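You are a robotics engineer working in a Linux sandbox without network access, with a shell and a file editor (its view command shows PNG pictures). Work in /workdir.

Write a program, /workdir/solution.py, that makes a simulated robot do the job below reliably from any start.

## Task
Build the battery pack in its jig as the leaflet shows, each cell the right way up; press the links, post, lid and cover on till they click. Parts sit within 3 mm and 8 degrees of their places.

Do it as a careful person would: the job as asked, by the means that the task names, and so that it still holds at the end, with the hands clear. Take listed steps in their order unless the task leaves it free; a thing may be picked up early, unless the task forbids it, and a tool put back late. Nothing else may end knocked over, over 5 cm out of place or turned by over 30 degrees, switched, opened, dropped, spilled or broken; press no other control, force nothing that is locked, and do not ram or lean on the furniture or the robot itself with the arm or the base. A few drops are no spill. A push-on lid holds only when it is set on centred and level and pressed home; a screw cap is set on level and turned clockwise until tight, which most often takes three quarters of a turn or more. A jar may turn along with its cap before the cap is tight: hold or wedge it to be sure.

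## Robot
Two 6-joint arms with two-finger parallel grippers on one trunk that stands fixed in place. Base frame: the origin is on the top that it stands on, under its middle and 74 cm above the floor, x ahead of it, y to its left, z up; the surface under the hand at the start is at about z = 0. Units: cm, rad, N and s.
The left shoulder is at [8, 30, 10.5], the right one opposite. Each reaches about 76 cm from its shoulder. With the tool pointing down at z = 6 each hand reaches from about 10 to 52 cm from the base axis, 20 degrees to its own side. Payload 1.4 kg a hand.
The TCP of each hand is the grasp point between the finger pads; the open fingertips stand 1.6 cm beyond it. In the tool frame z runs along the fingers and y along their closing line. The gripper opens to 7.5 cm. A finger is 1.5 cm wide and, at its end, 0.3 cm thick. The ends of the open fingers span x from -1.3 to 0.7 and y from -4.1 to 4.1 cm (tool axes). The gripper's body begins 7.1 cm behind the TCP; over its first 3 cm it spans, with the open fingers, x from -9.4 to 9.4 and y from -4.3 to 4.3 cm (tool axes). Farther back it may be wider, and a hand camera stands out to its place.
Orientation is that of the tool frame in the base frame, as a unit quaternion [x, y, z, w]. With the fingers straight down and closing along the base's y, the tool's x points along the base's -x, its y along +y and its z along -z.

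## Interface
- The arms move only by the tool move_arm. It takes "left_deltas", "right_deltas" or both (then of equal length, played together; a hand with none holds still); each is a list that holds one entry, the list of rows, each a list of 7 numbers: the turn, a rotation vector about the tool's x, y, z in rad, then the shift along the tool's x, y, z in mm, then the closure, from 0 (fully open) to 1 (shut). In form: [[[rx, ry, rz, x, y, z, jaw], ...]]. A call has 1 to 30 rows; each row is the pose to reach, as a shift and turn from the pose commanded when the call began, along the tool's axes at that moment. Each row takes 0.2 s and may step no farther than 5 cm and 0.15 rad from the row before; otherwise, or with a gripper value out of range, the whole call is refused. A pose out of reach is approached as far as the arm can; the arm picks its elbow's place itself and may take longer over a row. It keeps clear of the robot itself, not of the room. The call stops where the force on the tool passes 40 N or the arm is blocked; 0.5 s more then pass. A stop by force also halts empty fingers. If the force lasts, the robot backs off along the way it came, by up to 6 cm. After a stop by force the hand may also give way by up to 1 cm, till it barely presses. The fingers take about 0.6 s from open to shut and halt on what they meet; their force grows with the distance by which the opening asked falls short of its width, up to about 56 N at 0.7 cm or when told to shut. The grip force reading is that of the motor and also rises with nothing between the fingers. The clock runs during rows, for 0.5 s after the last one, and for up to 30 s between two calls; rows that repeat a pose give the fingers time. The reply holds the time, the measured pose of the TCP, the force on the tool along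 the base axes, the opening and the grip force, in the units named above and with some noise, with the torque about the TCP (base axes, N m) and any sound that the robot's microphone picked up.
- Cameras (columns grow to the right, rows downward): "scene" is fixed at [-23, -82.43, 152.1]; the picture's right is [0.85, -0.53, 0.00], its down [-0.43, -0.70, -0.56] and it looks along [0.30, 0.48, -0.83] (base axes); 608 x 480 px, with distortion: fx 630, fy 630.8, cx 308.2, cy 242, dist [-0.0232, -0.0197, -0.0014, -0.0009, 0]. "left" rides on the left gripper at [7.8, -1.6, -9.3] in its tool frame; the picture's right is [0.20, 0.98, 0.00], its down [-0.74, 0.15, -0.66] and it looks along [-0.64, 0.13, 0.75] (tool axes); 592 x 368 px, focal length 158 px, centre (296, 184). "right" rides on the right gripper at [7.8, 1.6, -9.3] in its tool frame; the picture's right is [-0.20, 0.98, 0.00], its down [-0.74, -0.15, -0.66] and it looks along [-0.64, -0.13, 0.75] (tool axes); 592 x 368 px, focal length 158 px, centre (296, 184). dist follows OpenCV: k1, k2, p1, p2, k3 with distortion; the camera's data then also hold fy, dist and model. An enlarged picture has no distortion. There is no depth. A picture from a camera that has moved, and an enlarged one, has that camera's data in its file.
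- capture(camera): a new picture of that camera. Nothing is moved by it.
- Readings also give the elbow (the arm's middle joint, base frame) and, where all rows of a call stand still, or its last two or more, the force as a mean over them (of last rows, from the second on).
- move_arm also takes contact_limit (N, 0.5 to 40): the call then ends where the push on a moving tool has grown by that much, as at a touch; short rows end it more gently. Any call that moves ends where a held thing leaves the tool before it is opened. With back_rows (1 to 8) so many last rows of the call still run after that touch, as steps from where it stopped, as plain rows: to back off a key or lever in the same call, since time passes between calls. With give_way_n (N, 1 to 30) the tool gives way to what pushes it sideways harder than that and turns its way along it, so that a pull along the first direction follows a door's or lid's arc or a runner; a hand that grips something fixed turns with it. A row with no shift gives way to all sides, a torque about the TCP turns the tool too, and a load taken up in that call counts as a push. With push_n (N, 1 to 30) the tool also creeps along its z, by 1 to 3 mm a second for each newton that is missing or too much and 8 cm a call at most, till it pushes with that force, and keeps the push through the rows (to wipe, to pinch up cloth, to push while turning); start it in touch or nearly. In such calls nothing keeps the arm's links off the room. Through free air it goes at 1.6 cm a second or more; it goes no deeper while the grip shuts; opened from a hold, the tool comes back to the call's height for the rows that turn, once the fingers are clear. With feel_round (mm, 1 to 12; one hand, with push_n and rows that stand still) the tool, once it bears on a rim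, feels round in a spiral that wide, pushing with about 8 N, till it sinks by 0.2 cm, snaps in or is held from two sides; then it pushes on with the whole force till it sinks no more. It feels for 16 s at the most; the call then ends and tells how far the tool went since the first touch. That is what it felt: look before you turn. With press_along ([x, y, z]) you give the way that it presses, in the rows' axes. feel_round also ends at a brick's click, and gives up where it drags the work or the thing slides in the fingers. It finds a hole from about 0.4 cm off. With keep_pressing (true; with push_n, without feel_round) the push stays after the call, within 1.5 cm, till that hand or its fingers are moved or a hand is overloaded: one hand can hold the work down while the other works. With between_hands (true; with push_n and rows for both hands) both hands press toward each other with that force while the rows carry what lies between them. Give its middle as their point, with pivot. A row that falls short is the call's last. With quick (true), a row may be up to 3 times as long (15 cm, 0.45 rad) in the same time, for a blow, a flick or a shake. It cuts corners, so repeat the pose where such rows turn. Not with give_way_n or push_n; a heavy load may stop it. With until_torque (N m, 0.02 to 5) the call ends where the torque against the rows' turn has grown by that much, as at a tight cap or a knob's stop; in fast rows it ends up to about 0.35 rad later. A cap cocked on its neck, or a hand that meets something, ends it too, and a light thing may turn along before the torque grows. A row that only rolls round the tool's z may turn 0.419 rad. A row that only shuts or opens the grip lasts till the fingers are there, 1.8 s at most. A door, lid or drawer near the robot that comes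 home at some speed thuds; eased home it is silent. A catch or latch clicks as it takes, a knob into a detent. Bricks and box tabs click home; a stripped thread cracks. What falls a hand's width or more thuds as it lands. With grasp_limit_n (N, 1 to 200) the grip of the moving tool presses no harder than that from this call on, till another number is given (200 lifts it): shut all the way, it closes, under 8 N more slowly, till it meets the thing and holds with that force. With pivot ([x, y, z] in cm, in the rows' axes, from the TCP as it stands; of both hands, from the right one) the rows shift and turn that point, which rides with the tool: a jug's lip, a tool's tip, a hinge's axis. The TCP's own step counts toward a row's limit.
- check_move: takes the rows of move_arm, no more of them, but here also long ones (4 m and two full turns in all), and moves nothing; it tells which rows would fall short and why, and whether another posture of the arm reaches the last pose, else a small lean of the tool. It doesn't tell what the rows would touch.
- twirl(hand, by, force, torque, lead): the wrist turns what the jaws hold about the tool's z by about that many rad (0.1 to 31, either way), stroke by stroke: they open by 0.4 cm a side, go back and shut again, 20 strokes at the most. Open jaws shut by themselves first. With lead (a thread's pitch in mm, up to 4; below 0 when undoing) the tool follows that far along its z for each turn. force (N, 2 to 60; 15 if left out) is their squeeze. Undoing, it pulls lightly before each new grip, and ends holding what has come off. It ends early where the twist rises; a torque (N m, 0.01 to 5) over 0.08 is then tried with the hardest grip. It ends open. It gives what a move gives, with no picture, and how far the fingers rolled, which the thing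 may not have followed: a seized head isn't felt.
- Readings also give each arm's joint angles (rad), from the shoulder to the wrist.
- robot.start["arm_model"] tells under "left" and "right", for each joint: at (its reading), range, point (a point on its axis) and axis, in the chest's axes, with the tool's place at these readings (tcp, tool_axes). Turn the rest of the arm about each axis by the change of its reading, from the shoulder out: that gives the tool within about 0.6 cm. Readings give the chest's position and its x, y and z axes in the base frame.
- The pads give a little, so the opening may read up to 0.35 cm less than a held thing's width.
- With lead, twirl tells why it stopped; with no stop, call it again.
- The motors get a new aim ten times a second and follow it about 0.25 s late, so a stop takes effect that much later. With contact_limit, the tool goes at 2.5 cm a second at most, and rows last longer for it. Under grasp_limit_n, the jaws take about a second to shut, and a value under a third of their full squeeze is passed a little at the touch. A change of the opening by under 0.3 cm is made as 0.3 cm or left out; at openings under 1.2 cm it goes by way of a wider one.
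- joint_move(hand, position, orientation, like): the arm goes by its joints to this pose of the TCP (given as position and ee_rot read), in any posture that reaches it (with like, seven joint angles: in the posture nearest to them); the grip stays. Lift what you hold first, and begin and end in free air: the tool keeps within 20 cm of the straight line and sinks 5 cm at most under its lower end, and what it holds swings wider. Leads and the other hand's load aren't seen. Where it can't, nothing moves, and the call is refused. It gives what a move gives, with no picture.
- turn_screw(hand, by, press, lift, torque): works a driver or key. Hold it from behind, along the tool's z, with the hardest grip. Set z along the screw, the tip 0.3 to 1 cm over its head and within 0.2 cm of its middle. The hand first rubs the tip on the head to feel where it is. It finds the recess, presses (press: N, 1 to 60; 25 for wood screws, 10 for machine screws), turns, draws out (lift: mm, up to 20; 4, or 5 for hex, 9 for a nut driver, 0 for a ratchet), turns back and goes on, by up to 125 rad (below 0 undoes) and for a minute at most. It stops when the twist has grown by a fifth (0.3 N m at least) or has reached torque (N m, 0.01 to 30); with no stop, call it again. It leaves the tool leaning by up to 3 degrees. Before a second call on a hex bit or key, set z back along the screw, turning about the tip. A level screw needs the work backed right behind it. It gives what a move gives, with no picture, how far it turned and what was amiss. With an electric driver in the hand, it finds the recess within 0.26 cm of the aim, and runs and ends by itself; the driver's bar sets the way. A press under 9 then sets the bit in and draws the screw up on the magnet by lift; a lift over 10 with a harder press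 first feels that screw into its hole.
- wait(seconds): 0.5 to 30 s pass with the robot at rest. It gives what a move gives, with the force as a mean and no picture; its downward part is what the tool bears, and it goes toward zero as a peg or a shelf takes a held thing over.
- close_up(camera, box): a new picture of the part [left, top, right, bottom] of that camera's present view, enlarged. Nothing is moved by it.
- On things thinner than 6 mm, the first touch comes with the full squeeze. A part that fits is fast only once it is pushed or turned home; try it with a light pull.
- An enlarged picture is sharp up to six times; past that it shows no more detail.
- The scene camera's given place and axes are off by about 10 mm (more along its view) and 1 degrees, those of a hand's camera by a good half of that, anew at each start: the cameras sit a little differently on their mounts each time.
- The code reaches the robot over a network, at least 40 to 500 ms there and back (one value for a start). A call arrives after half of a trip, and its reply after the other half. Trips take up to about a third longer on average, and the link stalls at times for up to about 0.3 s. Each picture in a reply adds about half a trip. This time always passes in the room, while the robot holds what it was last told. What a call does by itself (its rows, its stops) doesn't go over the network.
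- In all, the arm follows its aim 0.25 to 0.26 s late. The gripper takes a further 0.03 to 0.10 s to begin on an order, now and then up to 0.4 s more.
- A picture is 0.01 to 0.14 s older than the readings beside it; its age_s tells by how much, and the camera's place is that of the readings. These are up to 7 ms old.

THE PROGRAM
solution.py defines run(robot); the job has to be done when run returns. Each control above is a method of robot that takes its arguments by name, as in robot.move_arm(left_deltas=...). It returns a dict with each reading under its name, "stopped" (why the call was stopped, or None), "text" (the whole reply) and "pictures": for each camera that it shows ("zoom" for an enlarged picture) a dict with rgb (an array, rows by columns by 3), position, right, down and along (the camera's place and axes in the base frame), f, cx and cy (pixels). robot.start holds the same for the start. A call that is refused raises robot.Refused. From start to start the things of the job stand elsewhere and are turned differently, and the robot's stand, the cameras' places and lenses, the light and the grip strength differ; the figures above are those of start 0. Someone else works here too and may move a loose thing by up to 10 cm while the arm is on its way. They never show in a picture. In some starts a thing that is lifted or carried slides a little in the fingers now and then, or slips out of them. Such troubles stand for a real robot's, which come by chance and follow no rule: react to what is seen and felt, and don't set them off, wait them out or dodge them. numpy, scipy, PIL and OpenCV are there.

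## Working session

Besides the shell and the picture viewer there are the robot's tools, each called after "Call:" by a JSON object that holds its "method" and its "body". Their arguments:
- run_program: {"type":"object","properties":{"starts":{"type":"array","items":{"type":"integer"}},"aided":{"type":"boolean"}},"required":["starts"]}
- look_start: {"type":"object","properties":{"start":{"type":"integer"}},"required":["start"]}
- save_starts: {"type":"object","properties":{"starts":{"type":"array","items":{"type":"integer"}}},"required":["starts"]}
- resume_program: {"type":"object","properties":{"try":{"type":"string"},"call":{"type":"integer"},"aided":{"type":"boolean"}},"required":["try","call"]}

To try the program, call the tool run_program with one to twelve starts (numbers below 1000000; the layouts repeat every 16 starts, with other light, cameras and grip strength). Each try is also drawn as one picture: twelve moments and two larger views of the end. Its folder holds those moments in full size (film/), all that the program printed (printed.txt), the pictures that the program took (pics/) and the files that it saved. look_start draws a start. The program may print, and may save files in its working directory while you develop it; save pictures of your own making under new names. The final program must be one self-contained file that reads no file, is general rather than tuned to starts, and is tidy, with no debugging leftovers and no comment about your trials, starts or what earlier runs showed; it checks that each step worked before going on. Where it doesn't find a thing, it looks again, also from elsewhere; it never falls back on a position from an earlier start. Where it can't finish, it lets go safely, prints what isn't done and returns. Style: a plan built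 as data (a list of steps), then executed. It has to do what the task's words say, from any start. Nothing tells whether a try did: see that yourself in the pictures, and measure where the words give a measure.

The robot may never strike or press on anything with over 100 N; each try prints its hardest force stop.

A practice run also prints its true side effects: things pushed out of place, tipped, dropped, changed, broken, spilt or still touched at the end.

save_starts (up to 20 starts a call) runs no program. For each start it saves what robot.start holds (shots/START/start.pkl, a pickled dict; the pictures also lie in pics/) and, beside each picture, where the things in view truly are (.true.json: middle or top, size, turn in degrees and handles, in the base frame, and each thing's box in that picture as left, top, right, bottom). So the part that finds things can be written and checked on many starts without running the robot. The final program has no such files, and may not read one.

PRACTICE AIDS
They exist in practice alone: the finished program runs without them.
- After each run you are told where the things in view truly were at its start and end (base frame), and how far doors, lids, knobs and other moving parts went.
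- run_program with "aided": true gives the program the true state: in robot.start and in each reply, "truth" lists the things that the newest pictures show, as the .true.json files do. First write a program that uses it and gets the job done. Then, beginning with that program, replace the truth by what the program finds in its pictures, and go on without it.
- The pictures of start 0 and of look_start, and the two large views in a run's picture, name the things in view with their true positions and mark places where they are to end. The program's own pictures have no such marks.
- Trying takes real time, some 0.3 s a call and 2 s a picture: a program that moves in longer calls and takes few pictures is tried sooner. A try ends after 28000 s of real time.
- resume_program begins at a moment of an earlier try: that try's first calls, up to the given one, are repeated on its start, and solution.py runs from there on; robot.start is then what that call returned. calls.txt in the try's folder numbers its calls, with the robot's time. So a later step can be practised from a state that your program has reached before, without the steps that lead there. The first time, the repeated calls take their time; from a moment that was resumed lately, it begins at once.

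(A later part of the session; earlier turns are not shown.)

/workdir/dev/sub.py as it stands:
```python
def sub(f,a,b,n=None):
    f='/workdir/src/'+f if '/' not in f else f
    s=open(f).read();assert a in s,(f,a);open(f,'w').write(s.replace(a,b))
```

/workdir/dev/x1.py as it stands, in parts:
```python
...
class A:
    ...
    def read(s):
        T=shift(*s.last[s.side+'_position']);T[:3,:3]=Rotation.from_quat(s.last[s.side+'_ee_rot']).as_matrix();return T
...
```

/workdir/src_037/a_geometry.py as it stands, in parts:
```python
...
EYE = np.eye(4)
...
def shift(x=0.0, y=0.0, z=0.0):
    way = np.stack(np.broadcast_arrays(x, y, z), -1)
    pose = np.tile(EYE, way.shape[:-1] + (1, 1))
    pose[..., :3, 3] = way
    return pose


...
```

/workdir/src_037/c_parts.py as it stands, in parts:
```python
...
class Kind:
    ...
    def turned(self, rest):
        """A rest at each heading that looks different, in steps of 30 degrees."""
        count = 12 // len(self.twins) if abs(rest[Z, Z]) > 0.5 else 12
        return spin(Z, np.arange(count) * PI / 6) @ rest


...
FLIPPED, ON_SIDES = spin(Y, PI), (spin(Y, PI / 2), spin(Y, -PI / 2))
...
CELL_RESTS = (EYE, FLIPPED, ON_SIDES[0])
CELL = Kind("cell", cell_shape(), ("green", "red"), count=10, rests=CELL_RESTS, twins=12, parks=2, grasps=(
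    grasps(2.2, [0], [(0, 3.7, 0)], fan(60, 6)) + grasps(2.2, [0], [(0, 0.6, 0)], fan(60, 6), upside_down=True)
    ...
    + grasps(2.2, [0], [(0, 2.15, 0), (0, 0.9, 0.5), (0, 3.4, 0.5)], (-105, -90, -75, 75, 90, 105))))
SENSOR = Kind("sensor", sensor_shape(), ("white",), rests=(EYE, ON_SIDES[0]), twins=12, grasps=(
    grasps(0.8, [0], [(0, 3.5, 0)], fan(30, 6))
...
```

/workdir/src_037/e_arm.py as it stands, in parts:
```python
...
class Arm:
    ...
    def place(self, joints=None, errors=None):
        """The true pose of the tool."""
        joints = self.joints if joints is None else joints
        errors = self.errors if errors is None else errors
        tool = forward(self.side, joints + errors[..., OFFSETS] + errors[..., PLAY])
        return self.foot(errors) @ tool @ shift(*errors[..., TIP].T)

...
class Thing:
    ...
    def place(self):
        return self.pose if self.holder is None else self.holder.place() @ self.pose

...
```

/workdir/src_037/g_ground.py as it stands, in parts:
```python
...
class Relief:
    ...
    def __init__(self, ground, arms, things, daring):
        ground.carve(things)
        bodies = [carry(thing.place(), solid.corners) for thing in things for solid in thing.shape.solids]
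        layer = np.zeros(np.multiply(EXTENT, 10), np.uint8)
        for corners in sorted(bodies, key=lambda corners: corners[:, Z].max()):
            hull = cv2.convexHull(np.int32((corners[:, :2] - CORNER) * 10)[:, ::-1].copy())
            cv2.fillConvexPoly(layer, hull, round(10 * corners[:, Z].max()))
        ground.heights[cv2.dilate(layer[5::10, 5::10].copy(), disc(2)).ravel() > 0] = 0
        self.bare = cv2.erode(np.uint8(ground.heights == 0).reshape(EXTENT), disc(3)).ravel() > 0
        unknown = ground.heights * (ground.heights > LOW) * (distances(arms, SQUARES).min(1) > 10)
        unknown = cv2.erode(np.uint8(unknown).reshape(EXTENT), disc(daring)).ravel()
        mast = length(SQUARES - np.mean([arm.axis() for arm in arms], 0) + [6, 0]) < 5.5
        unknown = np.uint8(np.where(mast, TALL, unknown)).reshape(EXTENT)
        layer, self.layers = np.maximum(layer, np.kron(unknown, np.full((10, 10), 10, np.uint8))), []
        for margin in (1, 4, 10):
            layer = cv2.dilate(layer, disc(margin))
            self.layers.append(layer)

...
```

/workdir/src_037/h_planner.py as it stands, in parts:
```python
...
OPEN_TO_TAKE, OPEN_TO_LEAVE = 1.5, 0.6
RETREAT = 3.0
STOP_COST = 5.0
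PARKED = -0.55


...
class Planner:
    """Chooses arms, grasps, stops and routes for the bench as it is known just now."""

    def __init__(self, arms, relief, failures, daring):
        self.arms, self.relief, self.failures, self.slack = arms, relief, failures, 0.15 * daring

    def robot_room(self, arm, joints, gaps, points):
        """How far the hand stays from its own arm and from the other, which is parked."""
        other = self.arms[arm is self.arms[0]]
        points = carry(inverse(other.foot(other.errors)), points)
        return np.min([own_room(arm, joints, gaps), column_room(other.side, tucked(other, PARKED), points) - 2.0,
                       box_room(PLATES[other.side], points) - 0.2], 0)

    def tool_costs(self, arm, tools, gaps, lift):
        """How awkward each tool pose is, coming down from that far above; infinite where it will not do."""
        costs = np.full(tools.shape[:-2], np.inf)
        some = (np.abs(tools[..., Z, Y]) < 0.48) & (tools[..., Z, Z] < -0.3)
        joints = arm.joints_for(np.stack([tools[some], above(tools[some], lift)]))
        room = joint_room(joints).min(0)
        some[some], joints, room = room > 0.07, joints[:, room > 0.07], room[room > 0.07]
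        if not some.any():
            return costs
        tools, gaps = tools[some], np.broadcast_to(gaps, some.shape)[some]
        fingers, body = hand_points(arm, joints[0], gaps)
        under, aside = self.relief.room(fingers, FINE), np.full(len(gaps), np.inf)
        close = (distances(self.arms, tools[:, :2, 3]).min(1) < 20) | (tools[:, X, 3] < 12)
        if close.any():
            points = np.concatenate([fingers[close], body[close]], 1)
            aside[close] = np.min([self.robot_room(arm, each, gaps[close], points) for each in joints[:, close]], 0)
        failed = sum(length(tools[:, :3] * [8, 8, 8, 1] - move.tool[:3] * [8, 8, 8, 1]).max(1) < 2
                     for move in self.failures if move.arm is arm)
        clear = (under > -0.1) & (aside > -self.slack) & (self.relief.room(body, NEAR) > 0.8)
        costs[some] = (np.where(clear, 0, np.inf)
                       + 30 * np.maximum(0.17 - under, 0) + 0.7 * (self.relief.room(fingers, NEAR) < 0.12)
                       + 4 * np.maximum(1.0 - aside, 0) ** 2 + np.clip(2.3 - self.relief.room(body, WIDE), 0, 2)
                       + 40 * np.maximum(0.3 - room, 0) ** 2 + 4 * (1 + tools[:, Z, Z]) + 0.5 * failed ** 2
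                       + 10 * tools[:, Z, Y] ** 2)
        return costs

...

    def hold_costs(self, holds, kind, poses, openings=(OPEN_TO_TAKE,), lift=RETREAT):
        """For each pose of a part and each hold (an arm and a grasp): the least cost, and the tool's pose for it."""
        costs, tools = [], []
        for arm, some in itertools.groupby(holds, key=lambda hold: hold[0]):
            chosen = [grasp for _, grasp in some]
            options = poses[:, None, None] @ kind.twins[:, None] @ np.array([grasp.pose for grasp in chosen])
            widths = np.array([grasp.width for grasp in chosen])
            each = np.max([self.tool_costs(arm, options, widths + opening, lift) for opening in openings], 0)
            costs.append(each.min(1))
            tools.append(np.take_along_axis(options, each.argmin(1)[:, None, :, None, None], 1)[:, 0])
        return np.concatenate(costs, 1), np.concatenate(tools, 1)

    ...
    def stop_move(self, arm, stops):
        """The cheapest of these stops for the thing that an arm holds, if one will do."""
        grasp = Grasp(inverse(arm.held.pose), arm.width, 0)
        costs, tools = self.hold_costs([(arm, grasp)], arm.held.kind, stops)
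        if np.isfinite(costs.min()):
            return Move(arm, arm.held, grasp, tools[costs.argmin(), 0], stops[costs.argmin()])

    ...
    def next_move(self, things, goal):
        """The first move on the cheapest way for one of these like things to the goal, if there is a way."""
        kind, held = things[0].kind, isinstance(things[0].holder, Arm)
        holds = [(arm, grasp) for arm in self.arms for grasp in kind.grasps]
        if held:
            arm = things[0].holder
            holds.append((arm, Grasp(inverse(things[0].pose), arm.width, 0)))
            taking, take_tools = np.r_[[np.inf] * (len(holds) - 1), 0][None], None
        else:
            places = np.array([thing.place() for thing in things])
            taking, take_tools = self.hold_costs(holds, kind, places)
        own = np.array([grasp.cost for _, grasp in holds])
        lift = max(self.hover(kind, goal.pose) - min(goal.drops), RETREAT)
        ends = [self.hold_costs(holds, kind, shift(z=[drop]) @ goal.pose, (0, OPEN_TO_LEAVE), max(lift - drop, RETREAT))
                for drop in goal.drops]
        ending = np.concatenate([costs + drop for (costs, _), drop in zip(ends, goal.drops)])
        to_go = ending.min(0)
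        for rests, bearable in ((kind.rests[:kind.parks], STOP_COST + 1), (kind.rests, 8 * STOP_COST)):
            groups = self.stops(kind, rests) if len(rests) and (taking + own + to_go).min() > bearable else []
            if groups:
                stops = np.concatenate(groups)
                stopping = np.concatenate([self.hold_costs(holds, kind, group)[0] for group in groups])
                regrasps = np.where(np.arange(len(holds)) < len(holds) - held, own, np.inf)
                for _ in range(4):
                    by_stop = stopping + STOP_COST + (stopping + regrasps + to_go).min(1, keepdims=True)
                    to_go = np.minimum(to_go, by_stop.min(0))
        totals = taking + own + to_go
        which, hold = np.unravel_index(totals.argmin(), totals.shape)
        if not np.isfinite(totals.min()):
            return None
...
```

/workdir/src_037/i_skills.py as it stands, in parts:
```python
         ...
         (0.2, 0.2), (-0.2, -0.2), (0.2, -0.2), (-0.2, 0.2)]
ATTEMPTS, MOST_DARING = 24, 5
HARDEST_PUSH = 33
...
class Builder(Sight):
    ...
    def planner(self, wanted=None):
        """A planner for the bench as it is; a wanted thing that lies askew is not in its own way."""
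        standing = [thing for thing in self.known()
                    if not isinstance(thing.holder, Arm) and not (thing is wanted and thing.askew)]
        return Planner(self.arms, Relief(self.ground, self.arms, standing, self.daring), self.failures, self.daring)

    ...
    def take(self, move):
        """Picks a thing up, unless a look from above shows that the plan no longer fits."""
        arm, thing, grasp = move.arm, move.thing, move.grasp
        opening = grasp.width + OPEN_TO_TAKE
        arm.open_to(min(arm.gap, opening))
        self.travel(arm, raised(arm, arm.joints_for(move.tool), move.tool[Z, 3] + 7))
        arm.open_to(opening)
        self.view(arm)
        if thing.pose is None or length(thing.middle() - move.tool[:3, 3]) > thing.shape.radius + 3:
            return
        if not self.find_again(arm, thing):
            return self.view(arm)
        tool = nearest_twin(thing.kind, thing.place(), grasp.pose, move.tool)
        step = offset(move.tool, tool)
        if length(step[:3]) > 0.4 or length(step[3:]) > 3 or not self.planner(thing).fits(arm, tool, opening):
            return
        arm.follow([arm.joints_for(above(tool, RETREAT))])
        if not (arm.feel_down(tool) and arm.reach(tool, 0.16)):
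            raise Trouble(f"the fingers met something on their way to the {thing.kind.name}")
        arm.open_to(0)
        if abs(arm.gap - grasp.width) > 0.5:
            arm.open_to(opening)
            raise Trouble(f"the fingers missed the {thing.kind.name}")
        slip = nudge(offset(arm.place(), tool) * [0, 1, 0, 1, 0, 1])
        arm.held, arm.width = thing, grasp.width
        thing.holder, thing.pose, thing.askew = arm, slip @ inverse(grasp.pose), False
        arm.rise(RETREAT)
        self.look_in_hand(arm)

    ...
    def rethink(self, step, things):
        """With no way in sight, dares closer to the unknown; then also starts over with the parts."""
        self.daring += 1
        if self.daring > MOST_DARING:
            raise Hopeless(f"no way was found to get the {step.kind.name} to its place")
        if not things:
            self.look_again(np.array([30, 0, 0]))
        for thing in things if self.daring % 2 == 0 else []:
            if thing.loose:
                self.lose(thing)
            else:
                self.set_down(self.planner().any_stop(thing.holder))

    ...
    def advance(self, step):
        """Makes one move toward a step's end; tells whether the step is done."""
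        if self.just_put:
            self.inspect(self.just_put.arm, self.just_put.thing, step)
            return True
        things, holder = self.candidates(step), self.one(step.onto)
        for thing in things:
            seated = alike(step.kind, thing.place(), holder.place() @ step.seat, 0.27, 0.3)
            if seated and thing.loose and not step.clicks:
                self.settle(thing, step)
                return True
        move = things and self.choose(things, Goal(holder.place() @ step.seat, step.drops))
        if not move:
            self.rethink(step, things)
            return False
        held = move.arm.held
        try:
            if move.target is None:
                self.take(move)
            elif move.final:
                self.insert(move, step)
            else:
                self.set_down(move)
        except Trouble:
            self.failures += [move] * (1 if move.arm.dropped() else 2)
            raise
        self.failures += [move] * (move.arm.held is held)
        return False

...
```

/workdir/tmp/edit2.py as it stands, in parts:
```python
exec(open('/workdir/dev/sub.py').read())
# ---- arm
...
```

```bash
cd /workdir; cat src/f_sight.py
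```

```text
# ---------------------------------------------------------------- finding and measuring

VIEW = np.array([592, 368])
POCKET_FLOOR = 0.3
# How a fallen thing may be tilted out of a rest, and how high its lowest point may lie.
TILTS = np.r_[[EYE], spin(X, [-0.4, 0.4]), spin(Y, [-0.4, 0.4])]
PERCHES = np.array([0.3, 1.5, 4.0])


@dataclass
class Sighting:
    """One fit of a thing to a picture, what the filter needs to learn from it, and the guess that it began with."""
    pose: np.ndarray
    edges: float
    paint: float
    evidence: tuple
    guess: np.ndarray
    askew: bool

    @property
    def merit(self):
        return self.edges + 0.5 * self.paint - 0.08 * self.askew

    @property
    def good(self):
        return self.edges > 0.62 and self.paint > -0.1 and self.merit > 0.85


def best_of(sightings):
    return max(sightings, key=lambda sighting: sighting.merit, default=None)


def alike(kind, first, second, turn=0.3, way=0.8):
    steps = offset(first @ kind.twins, second)
    return bool(((length(steps[:, :3]) < turn) & (length(steps[:, 3:]) < way)).any())


class Sight:
    """What is known about the bench, and the ways of looking that keep it up to date."""

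    def __init__(self, robot):
        self.robot = robot
        self.arms = [Arm(robot, side) for side in SIDES]
        self.things = [Thing(kind) for kind in KINDS for _ in range(kind.count)]
        self.belief = Belief(self.arms, self.things)
        self.at_work = False

    def all(self, kind):
        return [thing for thing in self.things if thing.kind is kind]

    def one(self, kind):
        return self.all(kind)[0]

    def known(self):
        return [thing for thing in self.things if thing.pose is not None]

    def missing(self, kind):
        return [thing for thing in self.all(kind) if thing.pose is None]

    def placed(self, arm, things):
        back = inverse(arm.eye())
        return [(thing.shape, back @ thing.place()) for thing in things]

    def others(self, arm, thing):
        return self.placed(arm, [other for other in self.known() if other is not thing])

    def picture(self, arm, around=None, bare=False):
        """A picture of the arm's camera, enlarged around some points of the table if they are given."""
        self.belief.forget_play(arm)
        if around is None:
            data = self.robot.capture(camera=arm.side)["pictures"][arm.side]
        else:
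            points = carry(inverse(arm.eye()), around)
            pixels = np.clip(158.1 * points[:, :2] / np.maximum(points[:, 2:], 2) + VIEW / 2, 0, VIEW)
            half = VIEW / 2 * np.clip(((np.ptp(pixels, axis=0) + 12) / VIEW).max() * 1.1, 1 / 6, 1)
            middle = np.clip((pixels.min(0) + pixels.max(0)) / 2, half, VIEW - half)
            frame = [int(round(edge)) for edge in (*(middle - half), *(middle + half))]
            data = self.robot.close_up(camera=arm.side, box=frame)["pictures"]["zoom"]
        picture = Picture(data, arm.balance, arm.table)
        if not bare:
            solids = finger_solids(arm.gap, -6.9) + [GRIPPER_BODY]
            picture.covered = picture.mask([(solids, inverse(arm.mount()))], 1 + picture.focal / 200)
        return picture

    def close_picture(self, arm, thing, margin):
        corners = carry(thing.place(), thing.shape.corners)
        return self.picture(arm, (corners[:, None] + margin * grid([-1, 1], [-1, 1], [0])).reshape(-1, 3))

    def calibrate(self, arm):
        """Learns the camera's colours from the grey gripper and the table, and its place from the fingers."""
        arm.open_to(FULL_GAP)
        tint = tints(self.robot.capture(camera=arm.side)["pictures"][arm.side]["rgb"])
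        grey, table = (np.median(part.reshape(-1, 3), 0) for part in (tint[320:360, 270:320], tint[:150]))
        arm.balance, arm.table = np.r_[grey[:2], table[2]], (table - grey)[:2]
        fingers = Thing(Kind("fingers", Shape(*finger_solids(arm.gap))))
        fingers.pose, fingers.holder = EYE, arm
        picture = self.picture(arm, carry(arm.place(), grid([0], [-6, 6], [2.5, -2])), bare=True)
        sighting = best_of(self.measure(arm, picture, fingers, []) for _ in range(3))
        if sighting.edges < 0.7:
            raise Trouble(f"the {arm.side} camera does not show its fingers clearly")
        self.belief.learn(*sighting.evidence)

    def measure(self, arm, picture, thing, others=None, hint=None):
        """Fits a thing to a picture, from a hint, from where it is expected, or from where its paint matches."""
        shape, sightings = thing.shape, []
        others = self.others(arm, thing) if others is None else others
        expected, slopes, spread = self.belief.expect(arm, thing)
        chosen = picture.unhidden(shape, expected, shape.spots, others, itself=False)
        for attempt in range(3):
            start = expected if hint is None else hint
            if attempt != (hint is None and picture.blur(shape, expected, spread) > 3):
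                start = picture.climb(shape, expected[None], np.linalg.cholesky(spread)[None], chosen)[0][0]
            pose, information, edges = picture.fit(shape, start, expected, spread, others)
            match, whole = picture.paint_match(shape, pose, picture.unhidden(shape, pose, shape.spots, others))
            step = offset(expected, pose)
            likely = step @ np.linalg.solve(spread, step) < 45
            sightings.append(Sighting(pose, edges * likely, match / max(whole, 1), (slopes, spread, step, information),
                                      thing.pose, thing.askew))
            best = best_of(sightings)
            if best.edges > 0.8 or (attempt and best.paint < 0):
                break
        return best

    def look(self, arm, thing, picture=None, edges=1.0):
        """Measures a thing that should be about where it is thought to be; tells whether it is.
        Of a thing that is sure to be there, that share of its edges will do, whatever its paint."""
        if picture is None:
            picture = self.close_picture(arm, thing, np.sqrt(np.trace(self.belief.expect(arm, thing)[2][3:, 3:])))
        sighting = self.measure(arm, picture, thing)
        seen = sighting.good or sighting.edges > edges
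        if seen:
            self.belief.learn(*sighting.evidence)
        return seen

    def refit(self, arm, thing, pose, doubts):
        """Measures a thing that is sure to be near a pose, allowing it more and more likely turns and shifts."""
        thing.pose, tried = pose, []
        picture = self.close_picture(arm, thing, 0.7)
        for number, (turns, shifts) in enumerate(doubts):
            self.unsure(thing, pose, turns, shifts)
            sighting = self.measure(arm, picture, thing)
            tried.append((sighting.merit - 0.06 * number, number, sighting))
            if sighting.good or sighting.edges > 0.7:
                break
        _, number, sighting = max(tried)
        self.unsure(thing, pose, *doubts[number])
        if sighting.edges > 0.45:
            self.belief.learn(*sighting.evidence)
        return sighting

    def in_view(self, arm, picture, thing):
        """The share of the thing's near side that the picture can show, and how well its paint matches there."""
        shape, pose = thing.shape, inverse(arm.eye()) @ thing.place()
        spots = carry(pose, shape.spots)
        front = (spots * (shape.normals @ pose[:3, :3].T)).sum(1) < 0
        pixels = picture.project(spots)
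        shown = front & picture.inside(pixels) & ~picture.covered[picture.index(pixels)] & (spots[:, 2] > 1)
        shown[shown] = picture.unhidden(shape, pose, shape.spots[shown], self.others(arm, thing), itself=False)
        match, whole = picture.paint_match(shape, pose, shown)
        return shown.sum() / front.sum(), match / max(whole, 1)

    def tied(self, arm):
        """Whether the arm knows where it stands among the things found so far."""
        return min((np.trace(self.belief.expect(arm, thing)[2][3:, 3:]) for thing in self.known()), default=0) < 0.7

    def pockets(self, kind):
        """The floors of the pockets in which such things can stand."""
        floors = [np.zeros((0, 3))]
        for wanted, owner, places in ((CELL, RACK, POCKETS), (CELL, BASE, HOLES), (SENSOR, STAND, [(0, 0)])):
            holder = self.one(owner)
            if kind is wanted and holder.pose is not None and not holder.loose:
                floors.append(carry(holder.place(), np.array([[x, y, POCKET_FLOOR] for x, y in places])))
        return np.concatenate(floors)

    def buried(self, kind, pose):
        """Whether a thing at this pose would reach into the table or, outside of pockets, into a known thing."""
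        spots = carry(pose, kind.shape.spots)
        inside = spots[:, Z] < -0.4
        for other in self.known():
            own = carry(inverse(other.place()), spots)
            inside |= np.any([solid.contains(own, -0.25) for solid in other.shape.solids], 0)
        beside = (length(spots[:, None, :2] - self.pockets(kind)[:, :2]) > 1.5).all(1)
        return (inside & beside).mean() > 0.03

    def guesses(self, arm, picture, kind, starts, turns, shifts):
        """The likeliest poses near these for a thing not yet known, going by paint alone. Its likely turns
        are about the table's axes; its likely shifts are the columns of a matrix."""
        eye, shape, some = arm.eye(), kind.shape, slice(None, None, 2)
        starts = starts[np.argsort(-picture.paint_match(shape, inverse(eye) @ starts, some)[0])[:36]]
        steps, back = np.zeros((len(starts), 6, 6)), np.swapaxes(starts[:, :3, :3], 1, 2)
        steps[:, :3, :3], steps[:, 3:, 3:] = back * turns, back @ shifts
        steps[:, 3:, :3] = np.cross(shape.middle, steps[:, :3, :3], axisb=1, axisc=1)
        poses, matches = picture.climb(shape, inverse(eye) @ starts, steps, some, 24, 7)
        shares = matches / np.maximum(picture.paint_match(shape, poses, some)[1], 1)
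        found = []
        for index in np.argsort(-shares * np.abs(matches) ** 0.5):
            pose = eye @ poses[index]
            if shares[index] > 0.1 and len(found) < 3 and not any(alike(kind, pose, other) for other in found):
                found += [] if self.taken(arm, kind, pose) or self.buried(kind, pose) else [pose]
        return found

    def resting_guesses(self, arm, picture, kind, spot):
        """Guesses for a thing that stands in a pocket or rests on the table."""
        pockets = [pocket for pocket in self.pockets(kind) if length(pocket[:2] - spot[:2]) < 1.5]
        if pockets:
            starts, slack = shift(*pockets[0]) @ kind.rests[:-1], 0.15
        else:
            starts, slack = shift(*spot[:2]) @ kind.lies, 0.5 + 0.1 * kind.shape.radius
        return self.guesses(arm, picture, kind, starts, (0, 0, 0.25), np.diag([slack, slack, 0]))

    def askew_guesses(self, arm, picture, kind, spot):
        """Guesses for a thing that lies tilted or raised somewhere on the line of sight to a spot."""
        eye = arm.eye()[:3, 3]
        sight, slack = unit(spot - eye), 0.3 + 0.1 * kind.shape.radius
        tilted = (TILTS[:, None] @ kind.lies).reshape(-1, 4, 4)
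        tilted[:, :3, 3] -= carry(tilted, kind.shape.middle[None])[:, 0]
        heights = PERCHES[:, None] - carry(tilted, kind.shape.corners)[..., Z].min(1)
        starts = shift(*(eye + sight * (heights.T[..., None] - eye[Z]) / sight[Z]).T) @ tilted
        fellows = [thing for thing in self.known() if thing.kind is kind]
        picture = picture.without([(shape.solids, pose) for shape, pose in self.placed(arm, fellows)])
        shifts = slack * np.eye(3) + (1 - slack / 2) * np.outer(sight, sight)
        return self.guesses(arm, picture, kind, starts.reshape(-1, 4, 4), (0.22,) * 3, shifts)

    def taken(self, arm, kind, pose):
        """Whether a known thing could be the one that the arm sees at this pose."""
        for other in self.known():
            if other.kind is kind:
                away = carry(inverse(other.place()) @ pose, kind.shape.middle[None])[0] - kind.shape.middle
                if away @ np.linalg.solve(self.belief.expect(arm, other)[2][3:, 3:] + 0.25 * np.eye(3), away) < 10:
                    return True
        return False

    def unsure(self, thing, pose, turns, shifts):
        """Gives a thing a pose, with likely errors along its holder's axes."""
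        spread = doubt(pose, turns, shifts)
        if thing.kind.round:
            spread[Z] = spread[:, Z] = 0
        thing.pose = pose
        self.belief.restart(thing, spread)

    def lay(self, thing, pose, askew=False):
        """Takes a thing to be loose, and about at this pose.
        A round one that lies askew is rolled till its y is level."""
        thing.holder, thing.askew = None, askew
        if askew:
            roll = math.atan2(pose[Z, Y], pose[Z, X]) * thing.kind.round
            self.unsure(thing, pose @ spin(Z, roll), (0.12,) * 3, (0.5,) * 3)
        else:
            self.unsure(thing, pose, (0.004, 0.004, 0.12), (0.5, 0.5, 0.03))

    def try_out(self, arm, picture, thing, guess, askew, hint=None):
        """Measures a missing thing as if it were known to be about at this pose."""
        self.lay(thing, guess, askew)
        sighting = self.measure(arm, picture, thing, hint=hint)
        sighting.edges *= self.in_view(arm, picture, thing)[0] > 0.45
        thing.pose = None
        if askew and self.buried(thing.kind, arm.eye() @ sighting.pose):
            sighting.edges = 0
        return sighting

    def identify(self, arm, picture, thing, spot, anyhow, hunch=None):
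        """Tries to make out a missing thing about a spot, if need be lying anyhow; tells whether it did.
        A thing whose ends differ has to fit clearly better one way round than the other."""
        kind = thing.kind
        tried = [] if hunch is None else [self.try_out(arm, picture, thing, hunch, thing.askew)]
        for guess in self.resting_guesses(arm, picture, kind, spot):
            if not any(alike(kind, guess, one.guess) and not one.askew for one in tried):
                tried.append(self.try_out(arm, picture, thing, guess, False))
        if anyhow and not any(one.merit > 1.1 for one in tried):
            for guess in self.askew_guesses(arm, picture, kind, spot):
                rough = self.try_out(arm, picture, thing, guess, True)
                tried += [rough, self.try_out(arm, picture, thing, arm.eye() @ rough.pose, True)]
        good = [one for one in tried if one.good]
        best = max(good, key=lambda one: one.merit + 0.1 * (one.guess is hunch), default=None)
        if best and len(kind.twins) == 1 and (hunch is None or not alike(kind, hunch, best.guess)):
            turned = self.try_out(arm, picture, thing, best.guess @ spin(Z, PI), best.askew, best.pose @ spin(Z, PI))
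            best = best_of([best, turned]) if abs(best.merit - turned.merit) > 0.05 else None
        if best and best.good and not self.taken(arm, kind, arm.eye() @ best.pose):
            self.lay(thing, best.guess, best.askew)
            self.belief.learn(*best.evidence)
        return thing.pose is not None

    def blobs(self, arm, picture, kind, paints):
        """Points on the table for each patch of these paints that could be such a thing and that
        no known thing explains, nearest first."""
        plain_paint = kind.paint in ("steel", "black", "shiny")
        alike_things = [thing for thing in self.known() if plain_paint or set(paints) & set(thing.shape.paints)]
        grow = 1 + picture.focal / 100
        explained = picture.mask([(shape.solids, pose) for shape, pose in self.placed(arm, alike_things)], grow)
        ground = (picture.off_table < 3) | (picture.score("wood") > 0) | picture.mask(
            [(shape.solids, pose) for shape, pose in self.placed(arm, self.known())], grow)
        mask = np.uint8(np.any([picture.score(paint) > 0 for paint in paints], 0) & ~explained & ~picture.covered)
        _, labels, stats, _ = cv2.connectedComponentsWithStats(cv2.morphologyEx(mask, cv2.MORPH_CLOSE, disc(1)))
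        eye, found = arm.eye(), []
        for label in np.flatnonzero(stats[1:, cv2.CC_STAT_AREA] > picture.focal ** 2 / 2500) + 1:
            patch = np.uint8(labels == label)
            rays = picture.rays(np.argwhere(patch)[:, ::-1]) @ eye[:3, :3].T
            if (unit(rays)[:, Z] > -0.3).any():
                continue
            depths = (kind.shape.middle[Z] * 1.3 - eye[Z, 3]) / rays[:, Z]
            points = eye[:3, 3] + rays * depths[:, None]
            size = ((depths / picture.focal) ** 2 / length(rays)).sum() / (kind.shape.spot_area * len(kind.shape.spots))
            rim = (cv2.dilate(patch, disc(grow + 3)) > cv2.dilate(patch, disc(grow))) & ~picture.covered
            on_table = ground[rim].sum() > rim.sum() * (0.6 if kind is SENSOR else 0.35)
            if 0.05 < size < (2 if kind is CELL else 0.7) and on_table and length(points.mean(0) - eye[:3, 3]) < 56:
                found.append(points)
        return sorted(found, key=lambda points: length(points.mean(0) - eye[:3, 3]))

    def find_all(self, arm, picture, kind):
        """Makes out the missing things of a kind that a close picture shows."""
        eye = arm.eye()
        for pocket in sorted(self.pockets(kind), key=lambda point: length(point - eye[:3, 3])):
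            shown = picture.inside(picture.project(carry(inverse(eye), pocket + kind.shape.corners))).all()
            if shown and self.missing(kind) and not self.taken(arm, kind, shift(*pocket)):
                self.identify(arm, picture, self.missing(kind)[0], pocket, False)
        for points in self.blobs(arm, picture, kind, kind.clues):
            in_pocket = length(self.pockets(kind)[:, :2] - points.mean(0)[:2]).min(initial=9) < 2
            if self.missing(kind) and (self.at_work or not (in_pocket or kind is SENSOR)):
                self.identify(arm, picture, self.missing(kind)[0], points.mean(0), self.at_work)

    def discover(self, arm, picture):
        """Takes a close look at whatever in a whole picture could be a missing thing."""
        for kind in KINDS:
            spots = []
            for _ in range(6):
                blobs = self.blobs(arm, picture, kind, kind.clues) if self.missing(kind) else []
                blobs = [points for points in blobs if all(length(points.mean(0) - spot) > 2 for spot in spots)]
                if not blobs:
                    break
                spots.append(blobs[0].mean(0))
                margin = grid([-1, 1], [-1, 1], [-1, 1]) * (1.2 + 0.1 * kind.shape.radius)
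                close = self.picture(arm, (blobs[0][:, None] + margin).reshape(-1, 3))
                for wanted in (kind, CELL, SENSOR)[:3 if kind in (RACK, STAND) else 1]:
                    self.find_all(arm, close, wanted)
```

```bash
cd /workdir; cat > tmp/e1.py <<'E'
exec(open('dev/sub.py').read())
sub('src/c_parts.py','count = 12 // len(self.twins) if abs(rest[Z, Z]) > 0.5 else 12','count = math.ceil(12 / len(self.twins)) if abs(rest[Z, Z]) > 0.5 else 12')
sub('src/c_parts.py','rests=CELL_RESTS, twins=12,','rests=CELL_RESTS, twins=36,')
sub('src/c_parts.py','rests=(EYE, ON_SIDES[0]), twins=12,','rests=(EYE, ON_SIDES[0]), twins=36,')
sub('src/g_ground.py','+ [6, 0]) < 5.5','+ [6, 0]) < 5.5 - 0.3 * daring')
sub('src/h_planner.py','''STOP_COST = 5.0
''','''STOP_COST = 5.0
MOST_FAILURES = 6
''')
sub('src/h_planner.py','''    """Chooses arms, grasps, stops and routes for the bench as it is known just now."""

    def __init__(self, arms, relief, failures, daring):
        self.arms, self.relief, self.failures, self.slack = arms, relief, failures, 0.15 * daring
''','''    """Chooses arms, grasps, stops and routes for the bench as it is known just now.
    The more daring it is, the closer it comes to the robot and the less it opens the fingers."""

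    def __init__(self, arms, relief, failures, daring):
        self.arms, self.relief, self.failures = arms, relief, failures
        self.slack, self.opening = 0.12 * daring, OPEN_TO_TAKE - 0.15 * daring
''')
sub('src/h_planner.py','''        costs[some] = (np.where(clear, 0, np.inf)
''','''        costs[some] = (np.where(clear & (failed < MOST_FAILURES), 0, np.inf)
''')
sub('src/h_planner.py','''    def hold_costs(self, holds, kind, poses, openings=(OPEN_TO_TAKE,), lift=RETREAT):
        """For each pose of a part and each hold (an arm and a grasp): the least cost, and the tool's pose for it."""
        costs, tools = [], []
''','''    def hold_costs(self, holds, twins, poses, openings=None, lift=RETREAT):
        """For each pose of a part and each hold (an arm and a grasp): the least cost, and the tool's pose for it."""
        costs, tools, openings = [], [], openings or [self.opening]
''')
sub('src/h_planner.py','@ kind.twins[:, None] @ np.array','@ twins[:, None] @ np.array')
sub('src/h_planner.py','self.hold_costs([(arm, grasp)], arm.held.kind, stops)','self.hold_costs([(arm, grasp)], arm.held.kind.twins, stops)')
sub('src/h_planner.py','''        holds = [(arm, grasp) for arm in self.arms for grasp in kind.grasps]
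''','''        holds = [(arm, grasp) for arm in self.arms for grasp in kind.grasps]
        twins, few_twins = kind.twins, kind.twins[::3 if kind.round else 1]
''')
sub('src/h_planner.py','self.hold_costs(holds, kind, places)','self.hold_costs(holds, twins, places)')
sub('src/h_planner.py','''        ends = [self.hold_costs(holds, kind, shift(z=[drop]) @ goal.pose, (0, OPEN_TO_LEAVE), max(lift - drop, RETREAT))
                for drop in goal.drops]
''','''        ends = [self.hold_costs(holds, twins, shift(z=[drop]) @ goal.pose, (0, OPEN_TO_LEAVE),
                                max(lift - drop, RETREAT)) for drop in goal.drops]
''')
sub('src/h_planner.py','self.hold_costs(holds, kind, group)[0]','self.hold_costs(holds, few_twins, group)[0]')
sub('src/i_skills.py','opening = grasp.width + OPEN_TO_TAKE','opening = grasp.width + self.planner().opening')
sub('src/i_skills.py','''        """With no way in sight, dares closer to the unknown; then also starts over with the parts."""
        self.daring += 1
''','''        """With no way in sight, tries again with more daring; then also starts over with the parts."""
        self.failures, self.daring = [], self.daring + 1
''')
sub('src/i_skills.py','holder.place() @ step.seat, 0.27, 0.3)','holder.place() @ step.seat, 0.14, 0.3)')
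sub('src/i_skills.py','ATTEMPTS, MOST_DARING = 24, 5','ATTEMPTS, MOST_DARING = 40, 5')
E
python3 tmp/e1.py; dev/mk.sh dev/hooks.py; awk 'length>120' src/*.py; time python3 dev/plan1.py runs/040_start1607 runs/036_start135 runs/036_start129 runs/036_start115 runs/036_start116 runs/035_start119
```

```text
import 1.1s
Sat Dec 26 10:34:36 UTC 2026
art1607 53s baseintot:L0>0 | heatsenso:R0>0 | L6>6 | L6>6 | L12>12 | L6>(16,0)6 L12>12 | L24>24d1.8 | L6>6d1.4 | L6>6d1.4 | L18>18d1.8 | L12>12d1.4 | L12>12d1.4 | L5>5 | R5>5 | R5>5 | L30*>30* | terminalp:R30>60 | lid:R10>10 | contactco:R20>20
tart135 55s baseintot:L20>20 | heatsenso:R0>0 | L6>6 | L6>6 | L12>12 | L18>(20,4)18 L12>12 | L0>0 | L6>6d1.4 | L6>6d1.4 | L6>6d1.4 | L12>12d1.4 | L12>12d1.8 | L5>5 | R5>5 | R5>5 | L30*>30* | terminalp:R30>60 | lid:R10>10 | contactco:R20>20
tart129 58s baseintot:L10>10 | heatsenso:R6>6 | L12>12 | L12>12 | L12>12 | L12>12 | R42>42d1.4 | L12>12d1.4 | L12>12d1.4 | L18>18d1.8 | L12>12d1.4 | L12>12d1.4 | L10>10 | R10>10 | R5>5 | R30>30 | terminalp:?L0>(22,15)0 R30>60 | lid:R10>10 | contactco:R20>20
tart115 44s baseintot:L20>20 | heatsenso:R6>6 | L0>0 | L6>6 | L12>12 | L12>12 | R42>42d1.4 | L6>6d1.4 | L6>6d1.4 | L12>12d1.8 | L6>6d1.4 | L12>12d1.8 | L5>5 | R5>5 | R5>5 | R10>10 | terminalp:R0>(14,-4)0 R30>60 | lid:R10>10 | contactco:L30*>30*
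tart116 33s baseintot:L20>20 | heatsenso:R0>0 | L6>6 | R6>6 | L18>18 | L18>18 | L30>30d1.8 | L6>6d1.4 | R12>12d1.4 | R12>12d1.8 | L18>18d1.8 | L18>18d1.8 | R5>5 | R0>0 | R20>20 | R0>0 | terminalp:R30>60 | lid:R10>10 | contactco:L10>10
tart119 54s baseintot:L20>20 | heatsenso:R0>0 | L6>6 | L6>6 | L12>12 | L12>(16,0)12 L12>12 | L30>30d1.8 | L6>6d1.4 | L6>6d1.4 | L18>18d1.8 | L12>12d1.8 | L12>12d1.8 | L5>5 | R5>5 | R5>5 | L30*>30* | terminalp:R30>60 | lid:R10>10 | contactco:R20>20
real	4m59.132s
user	4m43.296s
sys	0m15.906s
```

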